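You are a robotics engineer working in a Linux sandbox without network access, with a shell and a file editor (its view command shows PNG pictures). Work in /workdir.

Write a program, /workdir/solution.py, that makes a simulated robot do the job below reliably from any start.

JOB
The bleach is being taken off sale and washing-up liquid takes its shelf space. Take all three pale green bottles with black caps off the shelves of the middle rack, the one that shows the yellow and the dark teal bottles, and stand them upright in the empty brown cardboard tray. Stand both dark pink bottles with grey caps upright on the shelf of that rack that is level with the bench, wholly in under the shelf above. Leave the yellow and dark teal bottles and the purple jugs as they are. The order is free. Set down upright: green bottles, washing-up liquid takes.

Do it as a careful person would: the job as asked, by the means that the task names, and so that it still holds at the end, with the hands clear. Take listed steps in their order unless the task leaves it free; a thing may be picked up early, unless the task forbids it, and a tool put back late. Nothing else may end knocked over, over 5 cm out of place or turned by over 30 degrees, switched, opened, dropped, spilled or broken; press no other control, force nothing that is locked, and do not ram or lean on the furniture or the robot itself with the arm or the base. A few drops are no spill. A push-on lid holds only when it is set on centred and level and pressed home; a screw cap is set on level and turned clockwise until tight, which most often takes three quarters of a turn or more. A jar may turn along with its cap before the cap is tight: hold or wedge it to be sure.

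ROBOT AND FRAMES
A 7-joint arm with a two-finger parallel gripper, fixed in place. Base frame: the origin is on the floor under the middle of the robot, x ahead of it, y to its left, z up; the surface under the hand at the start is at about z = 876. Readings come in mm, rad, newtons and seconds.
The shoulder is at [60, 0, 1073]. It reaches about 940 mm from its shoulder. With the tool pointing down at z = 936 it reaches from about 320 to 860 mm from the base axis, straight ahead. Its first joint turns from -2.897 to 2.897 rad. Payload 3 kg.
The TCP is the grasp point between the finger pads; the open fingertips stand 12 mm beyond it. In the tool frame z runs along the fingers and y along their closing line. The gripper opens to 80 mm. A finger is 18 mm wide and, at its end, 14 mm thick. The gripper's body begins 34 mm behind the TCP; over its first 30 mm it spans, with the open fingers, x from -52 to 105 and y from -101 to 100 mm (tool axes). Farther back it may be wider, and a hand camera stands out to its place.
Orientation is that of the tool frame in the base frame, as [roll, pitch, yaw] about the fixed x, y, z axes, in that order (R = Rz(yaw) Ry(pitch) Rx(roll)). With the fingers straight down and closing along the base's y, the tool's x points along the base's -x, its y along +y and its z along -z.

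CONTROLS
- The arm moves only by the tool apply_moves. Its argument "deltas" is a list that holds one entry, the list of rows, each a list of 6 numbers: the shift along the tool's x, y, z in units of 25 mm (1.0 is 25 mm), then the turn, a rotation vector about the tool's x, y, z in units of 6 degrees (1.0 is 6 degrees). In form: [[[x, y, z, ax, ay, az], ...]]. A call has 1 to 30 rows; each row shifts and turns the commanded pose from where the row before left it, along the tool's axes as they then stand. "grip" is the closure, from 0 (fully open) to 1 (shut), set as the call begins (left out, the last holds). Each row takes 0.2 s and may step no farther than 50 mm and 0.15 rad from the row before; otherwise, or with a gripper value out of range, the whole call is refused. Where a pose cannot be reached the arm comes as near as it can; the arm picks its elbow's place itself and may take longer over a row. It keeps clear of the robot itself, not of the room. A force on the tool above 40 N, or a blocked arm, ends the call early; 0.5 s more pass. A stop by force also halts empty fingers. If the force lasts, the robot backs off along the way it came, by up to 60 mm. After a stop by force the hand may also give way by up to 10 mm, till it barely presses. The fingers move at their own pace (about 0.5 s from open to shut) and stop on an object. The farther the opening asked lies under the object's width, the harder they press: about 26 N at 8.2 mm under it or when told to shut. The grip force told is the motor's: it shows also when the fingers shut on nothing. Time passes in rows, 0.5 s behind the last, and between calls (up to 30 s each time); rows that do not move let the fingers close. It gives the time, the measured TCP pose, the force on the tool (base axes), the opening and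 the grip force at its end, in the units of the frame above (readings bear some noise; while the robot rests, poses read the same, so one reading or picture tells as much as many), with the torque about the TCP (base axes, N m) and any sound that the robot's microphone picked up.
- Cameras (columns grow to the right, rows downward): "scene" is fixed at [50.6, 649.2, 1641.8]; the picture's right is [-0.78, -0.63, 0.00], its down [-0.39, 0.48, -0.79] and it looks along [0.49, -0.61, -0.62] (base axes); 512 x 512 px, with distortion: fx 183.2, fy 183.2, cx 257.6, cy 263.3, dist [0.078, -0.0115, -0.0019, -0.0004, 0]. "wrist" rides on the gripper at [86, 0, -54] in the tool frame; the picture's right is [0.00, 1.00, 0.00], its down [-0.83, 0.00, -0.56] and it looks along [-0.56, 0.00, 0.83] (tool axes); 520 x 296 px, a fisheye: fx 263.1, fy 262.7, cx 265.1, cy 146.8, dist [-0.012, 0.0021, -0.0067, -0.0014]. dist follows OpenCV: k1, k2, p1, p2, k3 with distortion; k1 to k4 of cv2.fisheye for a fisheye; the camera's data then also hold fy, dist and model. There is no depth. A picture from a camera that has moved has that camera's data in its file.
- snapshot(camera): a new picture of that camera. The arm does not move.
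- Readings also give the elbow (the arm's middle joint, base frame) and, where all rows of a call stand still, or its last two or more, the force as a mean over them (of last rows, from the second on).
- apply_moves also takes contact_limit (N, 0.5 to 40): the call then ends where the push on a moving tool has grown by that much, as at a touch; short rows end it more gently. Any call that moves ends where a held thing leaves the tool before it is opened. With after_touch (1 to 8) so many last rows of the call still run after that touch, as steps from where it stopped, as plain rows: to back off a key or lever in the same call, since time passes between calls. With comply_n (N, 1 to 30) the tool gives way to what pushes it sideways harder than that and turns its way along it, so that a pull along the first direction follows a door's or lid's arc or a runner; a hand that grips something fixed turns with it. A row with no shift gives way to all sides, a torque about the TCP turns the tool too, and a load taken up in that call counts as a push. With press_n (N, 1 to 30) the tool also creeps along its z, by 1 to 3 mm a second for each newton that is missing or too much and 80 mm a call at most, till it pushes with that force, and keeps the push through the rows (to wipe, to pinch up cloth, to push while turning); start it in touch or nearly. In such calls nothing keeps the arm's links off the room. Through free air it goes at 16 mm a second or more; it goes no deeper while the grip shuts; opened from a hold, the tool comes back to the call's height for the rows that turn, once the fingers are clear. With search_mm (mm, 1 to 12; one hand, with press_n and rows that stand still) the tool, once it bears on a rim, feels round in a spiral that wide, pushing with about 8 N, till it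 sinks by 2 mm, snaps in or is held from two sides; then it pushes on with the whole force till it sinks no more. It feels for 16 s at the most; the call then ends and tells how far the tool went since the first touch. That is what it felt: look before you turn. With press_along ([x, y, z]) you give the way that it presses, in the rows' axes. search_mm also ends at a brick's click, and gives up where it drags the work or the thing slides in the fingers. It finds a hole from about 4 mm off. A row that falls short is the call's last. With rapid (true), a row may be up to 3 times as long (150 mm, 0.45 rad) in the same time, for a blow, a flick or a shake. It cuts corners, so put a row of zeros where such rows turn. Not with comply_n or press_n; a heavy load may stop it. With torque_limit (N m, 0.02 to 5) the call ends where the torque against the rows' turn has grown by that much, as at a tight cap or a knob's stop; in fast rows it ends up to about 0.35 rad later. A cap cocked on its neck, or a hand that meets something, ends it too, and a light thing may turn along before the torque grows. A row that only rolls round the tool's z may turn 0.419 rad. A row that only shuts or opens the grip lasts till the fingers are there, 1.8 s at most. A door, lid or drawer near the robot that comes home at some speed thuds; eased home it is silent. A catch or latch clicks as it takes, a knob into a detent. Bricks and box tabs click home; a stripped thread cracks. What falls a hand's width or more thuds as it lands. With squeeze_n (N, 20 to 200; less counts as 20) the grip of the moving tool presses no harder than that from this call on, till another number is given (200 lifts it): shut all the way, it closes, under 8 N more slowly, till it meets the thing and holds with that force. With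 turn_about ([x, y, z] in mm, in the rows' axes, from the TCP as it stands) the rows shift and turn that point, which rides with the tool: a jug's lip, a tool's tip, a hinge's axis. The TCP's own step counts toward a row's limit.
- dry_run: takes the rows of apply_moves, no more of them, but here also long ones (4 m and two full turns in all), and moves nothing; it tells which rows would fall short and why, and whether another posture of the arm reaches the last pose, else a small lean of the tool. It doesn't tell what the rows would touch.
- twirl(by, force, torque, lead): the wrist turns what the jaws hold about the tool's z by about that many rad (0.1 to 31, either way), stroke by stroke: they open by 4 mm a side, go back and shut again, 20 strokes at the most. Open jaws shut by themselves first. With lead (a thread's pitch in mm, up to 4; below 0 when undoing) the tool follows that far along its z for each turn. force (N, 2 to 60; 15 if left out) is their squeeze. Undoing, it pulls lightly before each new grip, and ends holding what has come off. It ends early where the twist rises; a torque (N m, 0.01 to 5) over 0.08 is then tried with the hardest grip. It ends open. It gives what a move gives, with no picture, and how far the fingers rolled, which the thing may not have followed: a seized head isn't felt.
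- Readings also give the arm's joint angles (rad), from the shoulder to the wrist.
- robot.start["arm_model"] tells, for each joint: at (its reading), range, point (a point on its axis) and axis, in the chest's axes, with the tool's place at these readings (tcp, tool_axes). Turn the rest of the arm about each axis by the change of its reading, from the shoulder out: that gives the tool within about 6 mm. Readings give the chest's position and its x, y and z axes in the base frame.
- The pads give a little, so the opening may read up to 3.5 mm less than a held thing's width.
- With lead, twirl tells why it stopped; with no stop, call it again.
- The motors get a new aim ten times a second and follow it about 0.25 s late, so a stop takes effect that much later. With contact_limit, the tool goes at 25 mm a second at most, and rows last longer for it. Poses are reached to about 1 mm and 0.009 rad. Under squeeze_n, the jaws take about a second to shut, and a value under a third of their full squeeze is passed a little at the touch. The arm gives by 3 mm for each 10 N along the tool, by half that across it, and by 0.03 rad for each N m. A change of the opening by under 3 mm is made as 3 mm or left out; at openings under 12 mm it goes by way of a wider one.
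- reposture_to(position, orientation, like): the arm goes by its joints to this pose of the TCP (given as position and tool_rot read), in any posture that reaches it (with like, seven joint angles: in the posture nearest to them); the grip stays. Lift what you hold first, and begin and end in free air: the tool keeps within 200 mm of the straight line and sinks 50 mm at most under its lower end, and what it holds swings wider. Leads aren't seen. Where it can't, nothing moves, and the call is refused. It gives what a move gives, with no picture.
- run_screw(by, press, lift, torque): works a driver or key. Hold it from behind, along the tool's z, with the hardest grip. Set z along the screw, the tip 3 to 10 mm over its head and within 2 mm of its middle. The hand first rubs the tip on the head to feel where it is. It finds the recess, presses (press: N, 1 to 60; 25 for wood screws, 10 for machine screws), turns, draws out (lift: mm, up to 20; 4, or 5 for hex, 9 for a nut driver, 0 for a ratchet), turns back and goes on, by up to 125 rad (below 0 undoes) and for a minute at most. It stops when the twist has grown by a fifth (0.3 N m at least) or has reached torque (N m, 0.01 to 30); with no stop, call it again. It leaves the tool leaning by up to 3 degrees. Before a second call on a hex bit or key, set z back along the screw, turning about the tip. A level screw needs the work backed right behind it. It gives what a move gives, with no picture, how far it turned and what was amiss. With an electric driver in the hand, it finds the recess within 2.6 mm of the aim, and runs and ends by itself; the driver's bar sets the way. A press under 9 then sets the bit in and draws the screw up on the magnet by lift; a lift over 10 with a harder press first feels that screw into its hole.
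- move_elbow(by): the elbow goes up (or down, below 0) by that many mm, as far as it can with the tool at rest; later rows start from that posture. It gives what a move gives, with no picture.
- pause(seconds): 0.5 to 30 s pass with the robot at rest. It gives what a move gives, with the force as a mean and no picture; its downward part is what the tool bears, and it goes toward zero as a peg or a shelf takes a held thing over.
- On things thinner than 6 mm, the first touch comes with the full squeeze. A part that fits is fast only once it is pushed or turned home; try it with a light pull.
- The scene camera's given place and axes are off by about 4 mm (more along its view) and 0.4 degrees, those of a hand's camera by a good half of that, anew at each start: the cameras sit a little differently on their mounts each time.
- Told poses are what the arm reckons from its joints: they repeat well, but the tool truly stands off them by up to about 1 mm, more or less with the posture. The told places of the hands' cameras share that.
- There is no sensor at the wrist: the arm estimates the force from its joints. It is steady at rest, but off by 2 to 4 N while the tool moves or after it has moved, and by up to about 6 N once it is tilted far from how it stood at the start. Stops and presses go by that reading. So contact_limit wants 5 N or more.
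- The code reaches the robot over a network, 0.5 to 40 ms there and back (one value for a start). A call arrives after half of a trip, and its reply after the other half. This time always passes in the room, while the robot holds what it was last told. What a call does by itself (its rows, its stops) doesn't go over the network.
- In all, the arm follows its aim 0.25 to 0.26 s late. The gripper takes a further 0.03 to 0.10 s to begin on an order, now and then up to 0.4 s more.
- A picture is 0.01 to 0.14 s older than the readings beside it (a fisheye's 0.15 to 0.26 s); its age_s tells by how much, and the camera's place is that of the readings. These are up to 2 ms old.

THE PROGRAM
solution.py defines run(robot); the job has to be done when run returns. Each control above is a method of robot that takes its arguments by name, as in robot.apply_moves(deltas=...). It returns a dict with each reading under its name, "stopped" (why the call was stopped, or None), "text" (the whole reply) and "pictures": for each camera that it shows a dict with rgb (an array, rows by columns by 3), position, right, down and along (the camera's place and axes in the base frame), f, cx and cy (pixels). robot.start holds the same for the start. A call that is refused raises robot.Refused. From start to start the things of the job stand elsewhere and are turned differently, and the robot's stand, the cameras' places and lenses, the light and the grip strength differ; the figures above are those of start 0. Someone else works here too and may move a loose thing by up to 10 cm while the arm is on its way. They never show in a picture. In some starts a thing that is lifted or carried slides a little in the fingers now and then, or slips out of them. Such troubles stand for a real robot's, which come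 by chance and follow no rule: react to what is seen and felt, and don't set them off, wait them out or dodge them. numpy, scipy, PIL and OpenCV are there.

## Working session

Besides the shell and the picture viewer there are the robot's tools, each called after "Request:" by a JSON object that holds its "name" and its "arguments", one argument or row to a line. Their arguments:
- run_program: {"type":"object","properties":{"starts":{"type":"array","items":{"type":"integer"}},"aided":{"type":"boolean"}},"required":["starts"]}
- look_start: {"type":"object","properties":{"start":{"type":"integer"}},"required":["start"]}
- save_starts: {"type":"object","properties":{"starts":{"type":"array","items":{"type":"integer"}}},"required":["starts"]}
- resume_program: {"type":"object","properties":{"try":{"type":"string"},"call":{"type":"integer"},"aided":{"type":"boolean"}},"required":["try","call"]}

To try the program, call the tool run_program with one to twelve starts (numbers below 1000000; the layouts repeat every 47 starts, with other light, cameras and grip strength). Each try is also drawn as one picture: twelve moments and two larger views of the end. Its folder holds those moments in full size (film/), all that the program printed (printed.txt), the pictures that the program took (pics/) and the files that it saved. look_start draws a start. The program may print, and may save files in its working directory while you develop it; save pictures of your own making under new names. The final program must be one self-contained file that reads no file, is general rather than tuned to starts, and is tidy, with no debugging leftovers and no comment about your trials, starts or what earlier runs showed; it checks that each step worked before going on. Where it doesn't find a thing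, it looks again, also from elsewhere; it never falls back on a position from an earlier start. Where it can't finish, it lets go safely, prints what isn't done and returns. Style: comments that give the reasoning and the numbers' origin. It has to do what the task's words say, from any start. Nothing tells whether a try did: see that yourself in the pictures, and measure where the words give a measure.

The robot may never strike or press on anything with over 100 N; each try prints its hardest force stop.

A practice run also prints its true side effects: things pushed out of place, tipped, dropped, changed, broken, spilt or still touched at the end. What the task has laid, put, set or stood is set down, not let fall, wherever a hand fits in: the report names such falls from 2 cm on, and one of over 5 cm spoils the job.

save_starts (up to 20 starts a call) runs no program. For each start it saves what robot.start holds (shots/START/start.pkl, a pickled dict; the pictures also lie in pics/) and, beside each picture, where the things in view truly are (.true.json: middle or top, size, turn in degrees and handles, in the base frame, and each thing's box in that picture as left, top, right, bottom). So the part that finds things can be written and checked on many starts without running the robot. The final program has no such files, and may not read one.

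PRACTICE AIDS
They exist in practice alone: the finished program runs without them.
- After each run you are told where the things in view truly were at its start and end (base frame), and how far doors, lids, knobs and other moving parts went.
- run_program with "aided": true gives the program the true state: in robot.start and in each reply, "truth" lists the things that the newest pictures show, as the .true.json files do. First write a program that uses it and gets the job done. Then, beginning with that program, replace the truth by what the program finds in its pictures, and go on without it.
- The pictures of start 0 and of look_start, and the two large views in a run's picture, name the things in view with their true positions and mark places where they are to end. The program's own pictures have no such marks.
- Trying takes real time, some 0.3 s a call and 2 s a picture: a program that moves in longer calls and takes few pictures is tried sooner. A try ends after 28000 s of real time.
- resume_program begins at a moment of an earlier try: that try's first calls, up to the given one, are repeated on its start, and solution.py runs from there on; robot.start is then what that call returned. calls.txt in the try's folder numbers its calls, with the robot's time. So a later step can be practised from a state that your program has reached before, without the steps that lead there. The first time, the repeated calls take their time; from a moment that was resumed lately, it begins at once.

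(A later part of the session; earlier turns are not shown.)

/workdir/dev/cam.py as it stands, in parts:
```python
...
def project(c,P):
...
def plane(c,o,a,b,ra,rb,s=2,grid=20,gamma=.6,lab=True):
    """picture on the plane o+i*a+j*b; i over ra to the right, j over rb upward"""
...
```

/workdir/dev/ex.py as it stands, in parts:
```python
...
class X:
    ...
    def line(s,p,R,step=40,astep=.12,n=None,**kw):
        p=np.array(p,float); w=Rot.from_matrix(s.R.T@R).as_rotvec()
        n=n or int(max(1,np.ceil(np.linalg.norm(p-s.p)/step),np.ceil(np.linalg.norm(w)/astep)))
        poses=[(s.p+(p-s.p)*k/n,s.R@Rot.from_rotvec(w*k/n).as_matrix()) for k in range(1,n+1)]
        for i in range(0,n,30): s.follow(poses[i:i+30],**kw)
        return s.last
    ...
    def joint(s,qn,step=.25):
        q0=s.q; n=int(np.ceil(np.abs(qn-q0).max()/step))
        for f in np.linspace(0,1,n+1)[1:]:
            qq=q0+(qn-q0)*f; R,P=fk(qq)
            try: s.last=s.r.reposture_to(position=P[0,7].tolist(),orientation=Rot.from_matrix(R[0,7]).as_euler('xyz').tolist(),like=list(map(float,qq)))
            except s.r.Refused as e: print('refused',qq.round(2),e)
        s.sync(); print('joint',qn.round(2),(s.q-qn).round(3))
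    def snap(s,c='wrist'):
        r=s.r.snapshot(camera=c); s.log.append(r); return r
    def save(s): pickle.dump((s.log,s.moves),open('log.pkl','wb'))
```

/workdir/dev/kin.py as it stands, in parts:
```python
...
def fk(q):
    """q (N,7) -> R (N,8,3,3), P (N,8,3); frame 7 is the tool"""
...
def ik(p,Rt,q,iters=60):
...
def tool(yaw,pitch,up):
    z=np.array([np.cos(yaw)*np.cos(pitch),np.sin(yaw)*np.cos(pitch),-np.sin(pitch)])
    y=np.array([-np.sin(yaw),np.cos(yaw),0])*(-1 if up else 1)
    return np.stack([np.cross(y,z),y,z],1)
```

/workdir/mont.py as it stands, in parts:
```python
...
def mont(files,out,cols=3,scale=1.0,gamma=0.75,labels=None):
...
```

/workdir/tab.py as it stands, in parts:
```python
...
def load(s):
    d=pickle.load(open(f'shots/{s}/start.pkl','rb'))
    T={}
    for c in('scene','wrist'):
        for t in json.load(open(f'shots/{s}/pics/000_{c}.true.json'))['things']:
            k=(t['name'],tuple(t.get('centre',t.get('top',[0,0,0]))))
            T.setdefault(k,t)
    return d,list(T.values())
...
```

View /tmp/a.png

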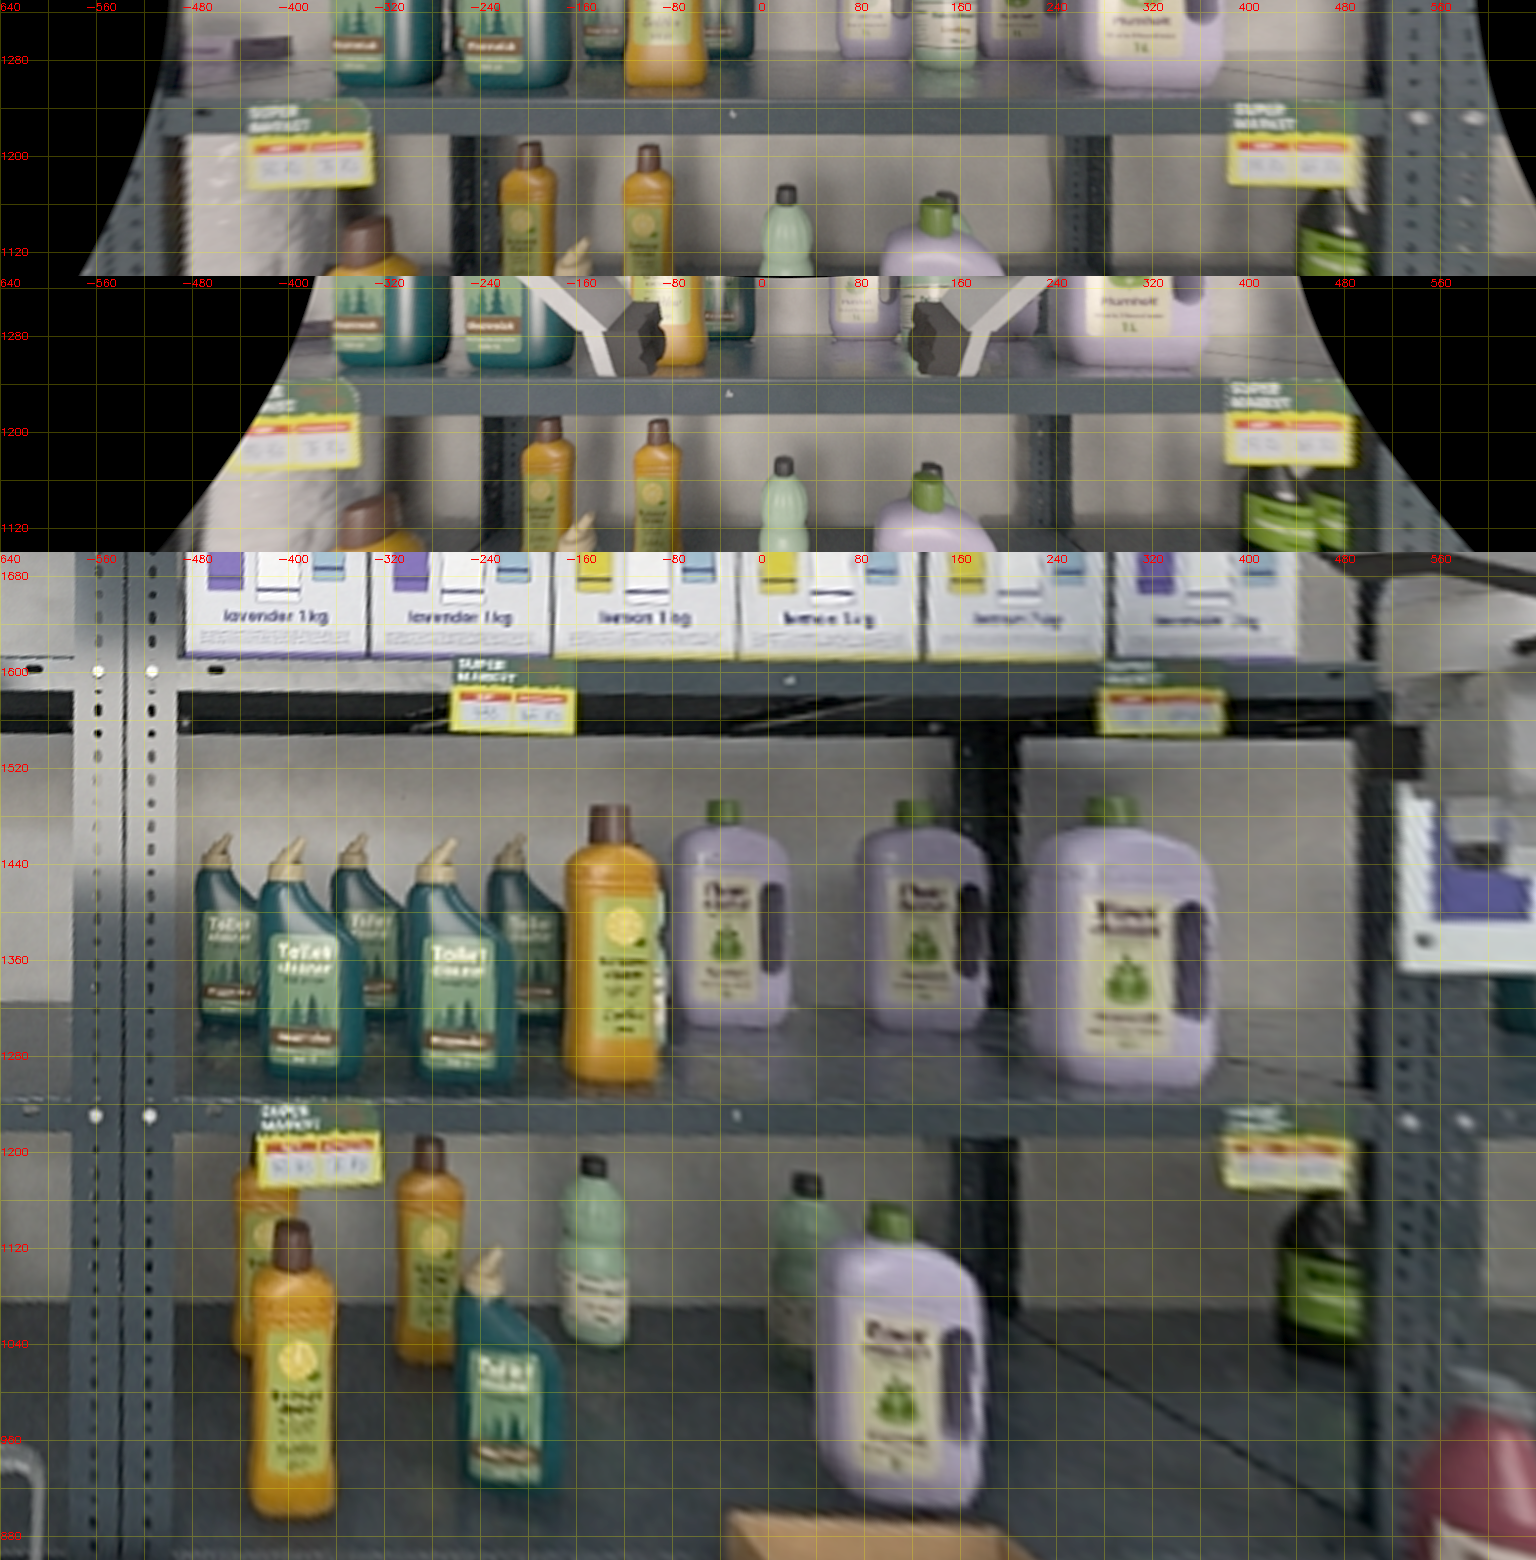

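View /tmp/b.png

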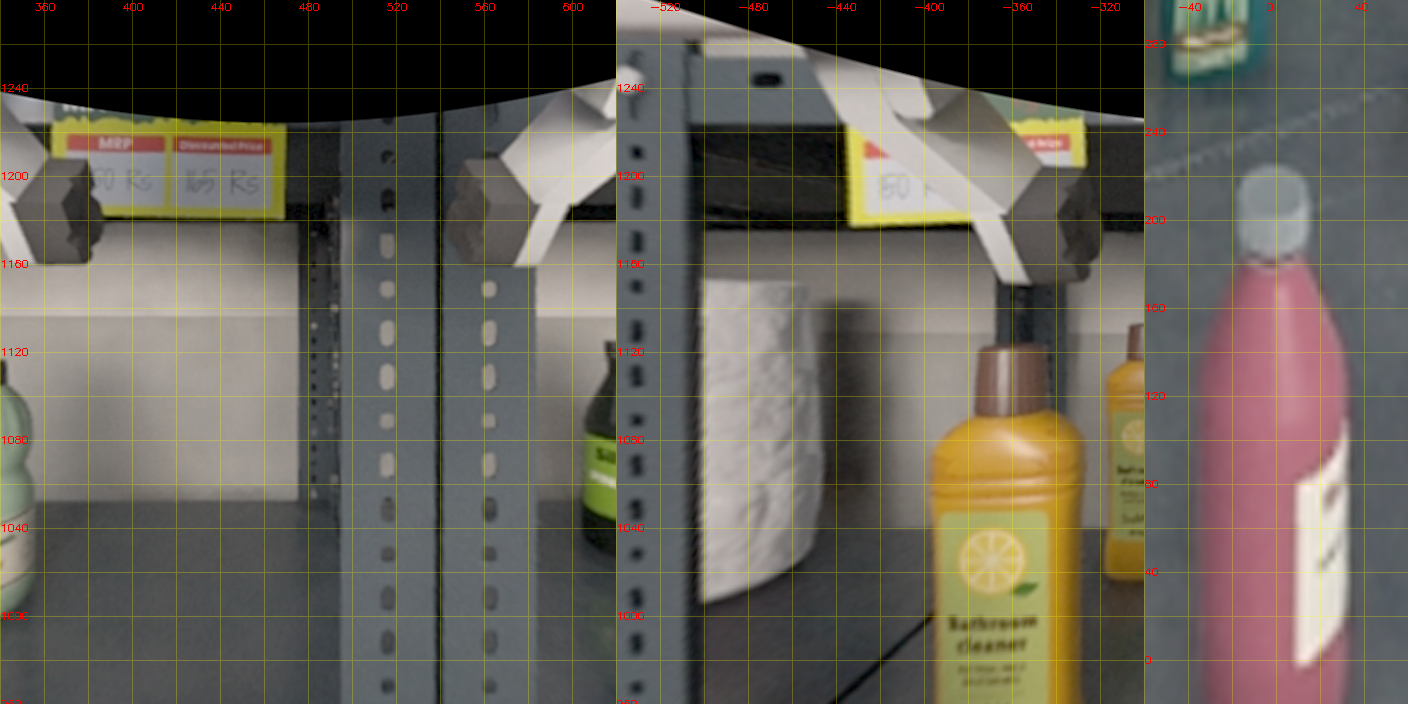

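```bash
cd /workdir && python3 - <<'E'
import sys,pickle; sys.path.insert(0,'dev')
from cam import *; from mont import mont
from tab import load,rack
L=[]
for s in (0,9,7,11,1,16):
    d,T=load(s); sc=d['pictures']['scene']
    L.append(plane(sc,(0,0,740),(1,0,0),(0,1,0),(-500,400),(-500,500),.55,grid=100,gamma=.7))
mont(L,'/tmp/a.png',3,gamma=1)
E
cat > solution.py <<'E'
import sys
sys.path.insert(0,'/workdir/dev')
from ex import *
def run(robot):
    x=X(robot)
    def T(name): return [np.array(t.get('centre',t.get('top'))) for t in x.last['truth'] if t['name']==name]
    def show():
        for t in x.last['truth']:
            if t['name'] in('bleach bottle','washing-up liquid bottle'): print('    ',t['name'],t['centre'],t['tilt'],t['foot_top_z'])
    x.line((500,0,1300),tool(0,.8,False))
    R=tool(0.15,.35,False); z=np.array([np.cos(.15),np.sin(.15),0])
    g=np.array([889,3,1072.])
    x.line(g-z*250+[0,0,50],R); x.snap()
    x.line(g-z*80,R); x.snap()
    x.line(g,R,contact_limit=6); x.snap()
    x.line(g,R,n=3,grip=1); x.snap(); show()
    print(robot.pause(seconds=1)['text'])
    x.line(g+[0,0,15],R,n=3); x.snap(); x.last=robot.pause(seconds=1); print(x.last['text']); show()
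    x.line(g-z*250+[0,0,15],R,step=25); x.snap(); x.snap('scene'); show()
    x.line(g-z*250+[0,0,90],R,step=25); x.snap(); show()
    R=tool(-.9,.35,False)
    x.line((520,0,1160),R,step=25); x.snap(); x.snap('scene'); show()
    x.line((520,0,1090),R,step=25); x.snap(); show()
    x.line((520,0,1065),R,n=10,contact_limit=5); x.snap(); show()
    x.line(x.p,R,n=3,grip=0); x.snap(); show()
    x.line(x.p-R[:,2]*60,R); x.snap(); show()
    x.save()
E
python3 - <<'E'
import sys; sys.path.insert(0,'/workdir/dev')
from kin import *
q=np.array([ 0.141,-0.527,0.201,1.496,0.122,2.161,0.384])
R=tool(0.15,.35,False); z=np.array([np.cos(.15),np.sin(.15),0]);g=np.array([889,3,1072.])
for p,R in [((500,0,1300),tool(0,.8,False)),(g-z*250+[0,0,50],R),(g-z*80,R),(g,R),(g-z*250+[0,0,15],R),(g-z*250+[0,0,90],R),((520,0,1160),tool(-.9,.35,False)),((520,0,1065),tool(-.9,.35,False))]:
    q,e=ik(np.array(p,float),R,q); print(q.round(2),e.round(1),fk(q)[1][0,4].round())
E
```

```text
[[ 0.09 -0.77 -0.07  2.47 -0.11  0.67  0.08]] [0.] [ 293.   -7. 1387.]
[[ 0.6   0.05 -0.88  2.5  -0.67 -0.55  0.42]] [50.6] [ 425. -104. 1118.]
[[ 0.03  0.53 -0.22  1.9  -0.59 -0.55  0.51]] [17.6] [ 598.  -84. 1071.]
[[-0.09  0.74 -0.06  1.5  -0.73 -0.42  0.63]] [0.] [ 680.  -81. 1076.]
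[[-0.15  0.11 -0.1   2.54 -0.56 -0.55  0.28]] [71.9] [ 418.  -93. 1079.]
[[-0.17 -0.04 -0.12  2.46 -0.78 -0.55  0.52]] [17.] [ 430. -110. 1161.]
[[-1.31 -0.84  1.45  2.14  2.65 -0.55 -1.56]] [20.5] [ 468.  208. 1230.]
[[-1.4  -1.02  1.64  2.24  2.75 -0.47 -1.42]] [0.] [ 464.  210. 1123.]
```

View /tmp/a.png

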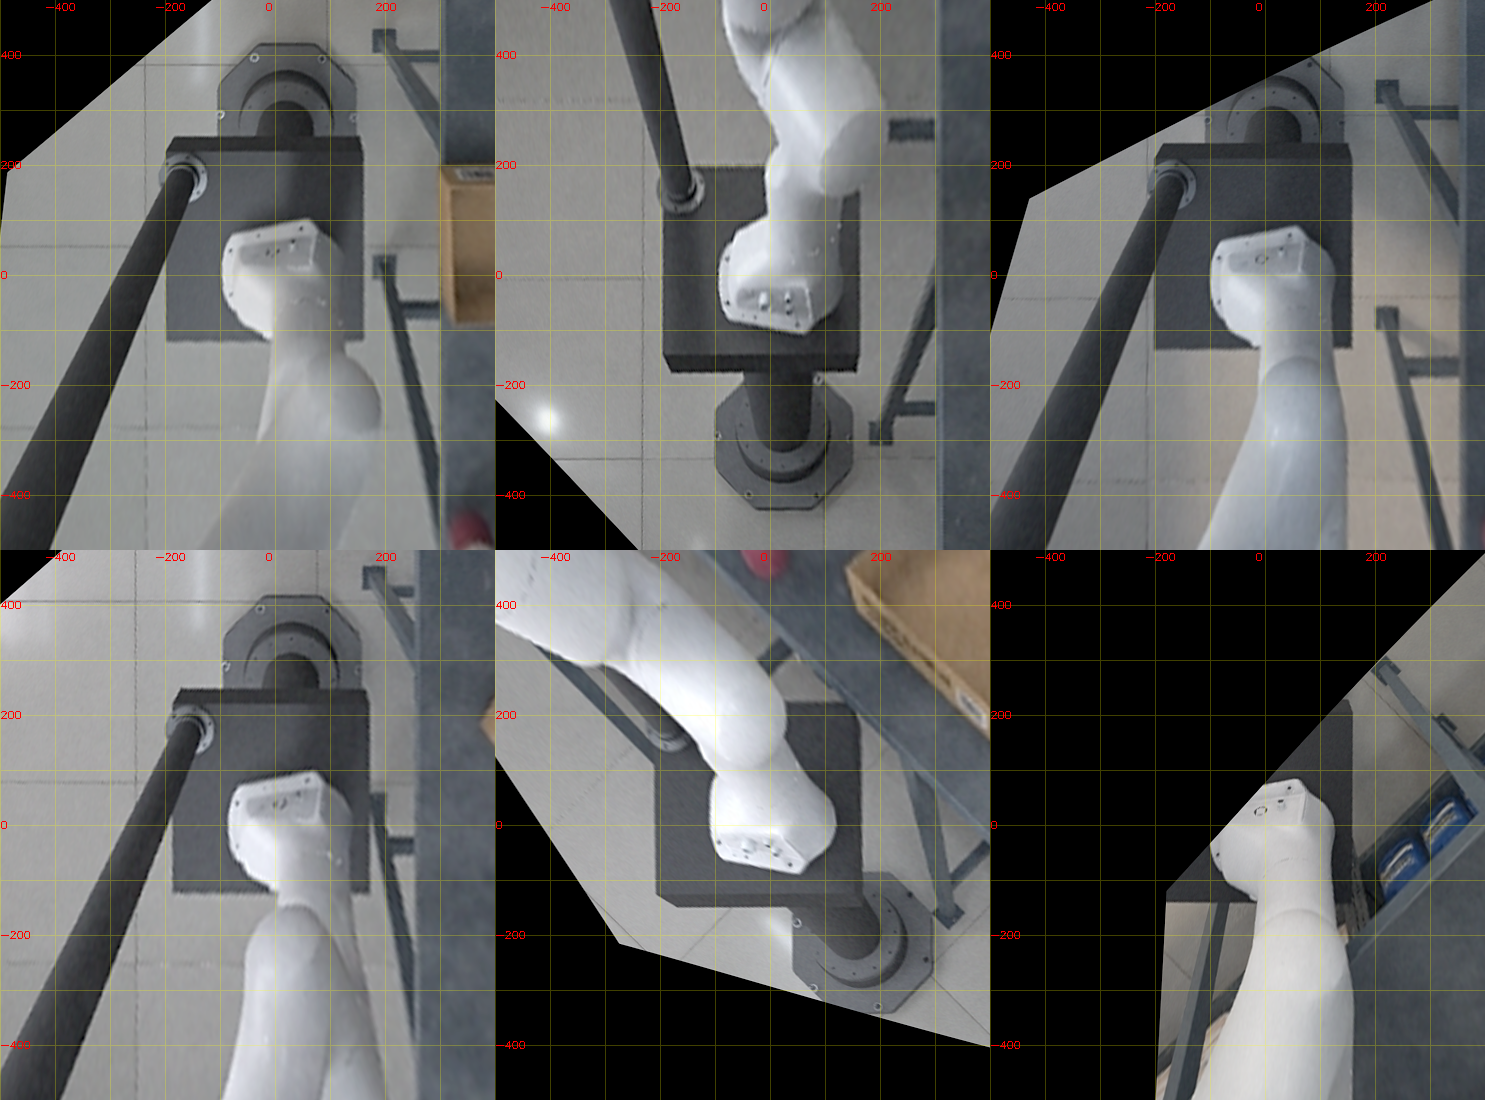

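```bash
cd /workdir && mkdir -p src && cat > src/a_arm.py <<'E'
import cv2
import numpy as np
from scipy import ndimage
from scipy.linalg import solve_banded
from scipy.spatial.transform import Rotation as Rot

UP = np.array([0.0, 0.0, 1.0])


def unit(angle):
    return np.array([np.cos(angle), np.sin(angle)])


def norm(v):
    return np.sqrt((v * v).sum(-1))


# ------------------------------------------------------------------ the arm
# Link lengths and twists (modified Denavit-Hartenberg; mm, quarter turns), the joints' senses, zeros and
# ranges, all as robot.start["arm_model"] tells them.
SHOULDER = np.array([60.0, 0.0, 1073.0])
LINKS = [(0, 0, 0), (0, 0, -1), (0, 316, 1), (82.5, 0, 1), (-82.5, 384, -1), (0, 0, 1), (88, 0, 1)]
TOOL_LENGTH = 207.0
SENSE = np.array([1, 1, 1, -1, 1, -1, 1.0])
ZERO = np.array([0, 0, 0, 0, 0, np.pi, np.pi])
Q_MIN = np.array([-2.862, -1.727, -2.862, 0.105, -2.862, -0.575, -3.647])
Q_MAX = np.array([2.862, 1.727, 2.862, 3.036, 2.862, 3.124, 2.076])
Q_SPARE = 0.08  # plans keep this far from the joints' ends, as the arm's own posture differs a little
LEVER = 200.0  # mm that one rad of the tool's turn counts for


def frames(q):
    """Axes (n, 8, 3, 3) and origins (n, 8, 3) of the seven links and the tool for postures q (n, 7)."""
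    t = np.atleast_2d(q) * SENSE + ZERO
    c, s = np.cos(t)[..., None], np.sin(t)[..., None]
    R, P = np.empty((len(t), 8, 3, 3)), np.empty((len(t), 8, 3))
    (x, y, z), p = np.eye(3), SHOULDER
    for i, (a, d, twist) in enumerate(LINKS):
        if twist:
            y, z = twist * z, -twist * y
        p = p + a * x + d * z
        x, y = c[:, i] * x + s[:, i] * y, c[:, i] * y - s[:, i] * x
        R[:, i, :, 0], R[:, i, :, 1], R[:, i, :, 2], P[:, i] = x, y, z, p
    R[:, 7], P[:, 7] = R[:, 6], p + TOOL_LENGTH * z
    return R, P


def tool_pose(q):
    R, P = frames(q)
    return (P[0, 7], R[0, 7]) if np.ndim(q) == 1 else (P[:, 7], R[:, 7])


def jacobian(R, P):
    """(n, 6, 7): the TCP's shift and the tool's turn (times LEVER) for each joint."""
    axes = R[:, :7, :, 2] * SENSE[:, None]
    return np.concatenate([np.cross(axes, P[:, 7:] - P[:, :7]), LEVER * axes], 2).transpose(0, 2, 1)


def least_step(J, error, damping=3.0):
    """The smallest joint step that removes the error."""
    Jt = J.transpose(0, 2, 1)
    return (Jt @ np.linalg.solve(J @ Jt + damping ** 2 * np.eye(J.shape[1]), error[..., None]))[..., 0]


def self_motion(J):
    """The joint direction that swings the elbow and leaves the tool at rest."""
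    return np.linalg.svd(J)[2][:, -1]


def solve_ik(p, R, q, rounds=30, spare=Q_SPARE):
    """Postures for the tool pose (p, R), from q by smallest steps, as the arm does itself; and the miss."""
    q = np.atleast_2d(q)
    for _ in range(rounds):
        F, P = frames(q)
        turn = Rot.from_matrix(R @ F[:, 7].transpose(0, 2, 1)).as_rotvec()
        error = np.concatenate([p - P[:, 7], LEVER * turn], 1)
        if np.abs(error).max() < 0.05:
            break
        step = least_step(jacobian(F, P), error)
        step *= 0.5 / np.maximum(0.5, np.abs(step).max(1, keepdims=True))
        q = np.clip(q + step, Q_MIN + spare, Q_MAX - spare)
    return q, norm(error)


def tool_axes(yaw, pitch, camera_up=False):
    """Fingers pointing along yaw and down by pitch, closing along a level line."""
    yaw, pitch, side = np.broadcast_arrays(yaw, pitch, np.where(camera_up, -1.0, 1.0))
    z = np.stack([np.cos(yaw) * np.cos(pitch), np.sin(yaw) * np.cos(pitch), -np.sin(pitch)], -1)
    y = np.stack([-np.sin(yaw) * side, np.cos(yaw) * side, 0 * side], -1)
    return np.stack([np.cross(y, z), y, z], -1)


# Balls (x, y, z, radius) that cover each link in its own axes. Those of the upper arm and forearm are 6 mm
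# oversize, because the elbow's place is only foreseen, not commanded.
ARM_BALLS = {
    0: [(0, -75, 0, 62), (0, -25, 0, 62), (0, -35, -65, 62), (0, 0, -130, 66), (0, 0, -190, 72)],
    1: [(0, 0, 75, 62), (0, 0, 25, 62), (0, -65, 35, 62), (0, -125, 5, 64), (0, -175, 0, 64)],
    2: [(0, 0, -95, 66), (30, 25, -55, 64), (82, 58, 0, 62), (82, 20, 0, 62)],
    3: [(0, 0, 20, 62), (0, 0, 58, 62), (-45, 40, 30, 64), (-82, 95, 0, 66)],
    4: [(0, 0, -230, 64), (0, 30, -190, 58), (0, 65, -155, 44), (0, 82, -115, 40), (0, 90, -75, 41),
        (0, 90, -40, 45), (0, 82, 0, 55), (0, 40, 0, 57)],
    5: [(0, 0, 6, 53), (45, 8, 4, 52), (88, 36, 0, 49), (88, 8, 0, 49), (88, -20, 0, 49)],
    6: [(0, 0, 55, 48), (0, 0, 80, 48), (0, -42, 84, 29), (0, -64, 86, 25)],
}
# The hand in the tool's axes: its body (y within 101, from 34 mm behind the TCP), the block on its -x side
# (out to 52), and the camera with its stalk (out to 105 and more).
HAND_BALLS = ([(0, y, -56, 24) for y in (-78, -52, -26, 0, 26, 52, 78)]
              + [(0, y, -84, 30) for y in (-73, -44, -15, 15, 44, 73)]
              + [(x, y, -46, 13) for x in (-8, 8) for y in (-89, 89)]
              + [(-38, y, z, 16) for y in (-14, 14) for z in (-46, -68)]
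              + [(0, 85, -112, 16), (42, 0, -92, 15), (64, 0, -80, 15), (93, 0, -63, 31)])
FINGER_BALLS = [(8, 3, 11), (11, -13, 12), (14, -28, 14)]  # out from the pad's face, z, radius
E
cat > dev/build.py <<'E'
import glob
def build(out='/workdir/sol.py'):
    s='\n\n'.join(open(f).read() for f in sorted(glob.glob('/workdir/src/*.py')))
    open(out,'w').write(s)
if __name__=='__main__':
    import sys; build(*sys.argv[1:])
E
python3 dev/build.py; python3 - <<'E'
import sys,pickle; sys.path.insert(0,'dev')
from cam import *; from mont import mont; from tab import load
from sol import *
def zoom(c,target,fov=.55,n=500):
    d=np.array(target)-c['position']; D=np.linalg.norm(d); d/=D; r=np.cross(d,[0,0,1]); r/=np.linalg.norm(r); dn=np.cross(d,r)
    h=fov; g=np.linspace(-h,h,n); P=c['position']+100*(d+g[None,:,None]*r+g[:,None,None]*dn)
    x,y=project(c,P); im=cv2.remap(c['rgb'][...,::-1].copy(),x.astype('f4'),y.astype('f4'),cv2.INTER_CUBIC)
    return im,lambda X:(((X-c['position'])@r/((X-c['position'])@d)/h+1)*(n-1)/2,((X-c['position'])@dn/((X-c['position'])@d)/h+1)*(n-1)/2,(n-1)/2/h/((X-c['position'])@d))
L=[]
for s in (2,6,4,28,15,27):
    d,T=load(s); c=d['pictures']['scene']; R,P=frames(np.array(d['joint angles']))
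    t=P[0,6]*.7+P[0,7]*.3; im,f=zoom(c,t,260/np.linalg.norm(t-c['position']))
    B=dict(ARM_BALLS); B[7]=HAND_BALLS+[(0,sg*(40+a),z,r) for a,z,r in FINGER_BALLS for sg in(-1,1)]
    m=np.zeros(im.shape[:2],np.uint8)
    for k,bs in B.items():
        for b in bs:
            x,y,sc=f(P[0,k]+R[0,k]@b[:3])
            if sc>0: cv2.circle(m,(int(x),int(y)),int(b[3]*sc),255,-1)
    cv2.drawContours(im,cv2.findContours(m,cv2.RETR_LIST,cv2.CHAIN_APPROX_NONE)[0],-1,(0,0,255),1); L.append(im)
mont(L,'/tmp/a.png',3,gamma=.9)
log,moves=pickle.load(open('dev/log5.pkl','rb'))
C=[r['pictures']['wrist'] for r in log if 'wrist' in r['pictures']]
from scipy.optimize import least_squares
for obs in [[(1,373,208),(7,243,189)],[(1,442,204),(7,333,189)],[(5,105,214),(4,195,224)],[(5,199,224),(4,307,225)],[(4,418,196),(5,327,200)]]:
    r=least_squares(lambda X:np.concatenate([np.array(project(C[i],X))-(a,b) for i,a,b in obs]),[900,0,1200.]); print((r.x-[674.5,15,0]).round(),r.cost.round(1))
E
```

```text
[ 263.  192. 1099.] 0.0
[ 263.  366. 1103.] 0.6
[ 258. -341. 1485.] 1.0
[ 268. -137. 1487.] 0.0
[ 262.  100. 1443.] 0.7
```

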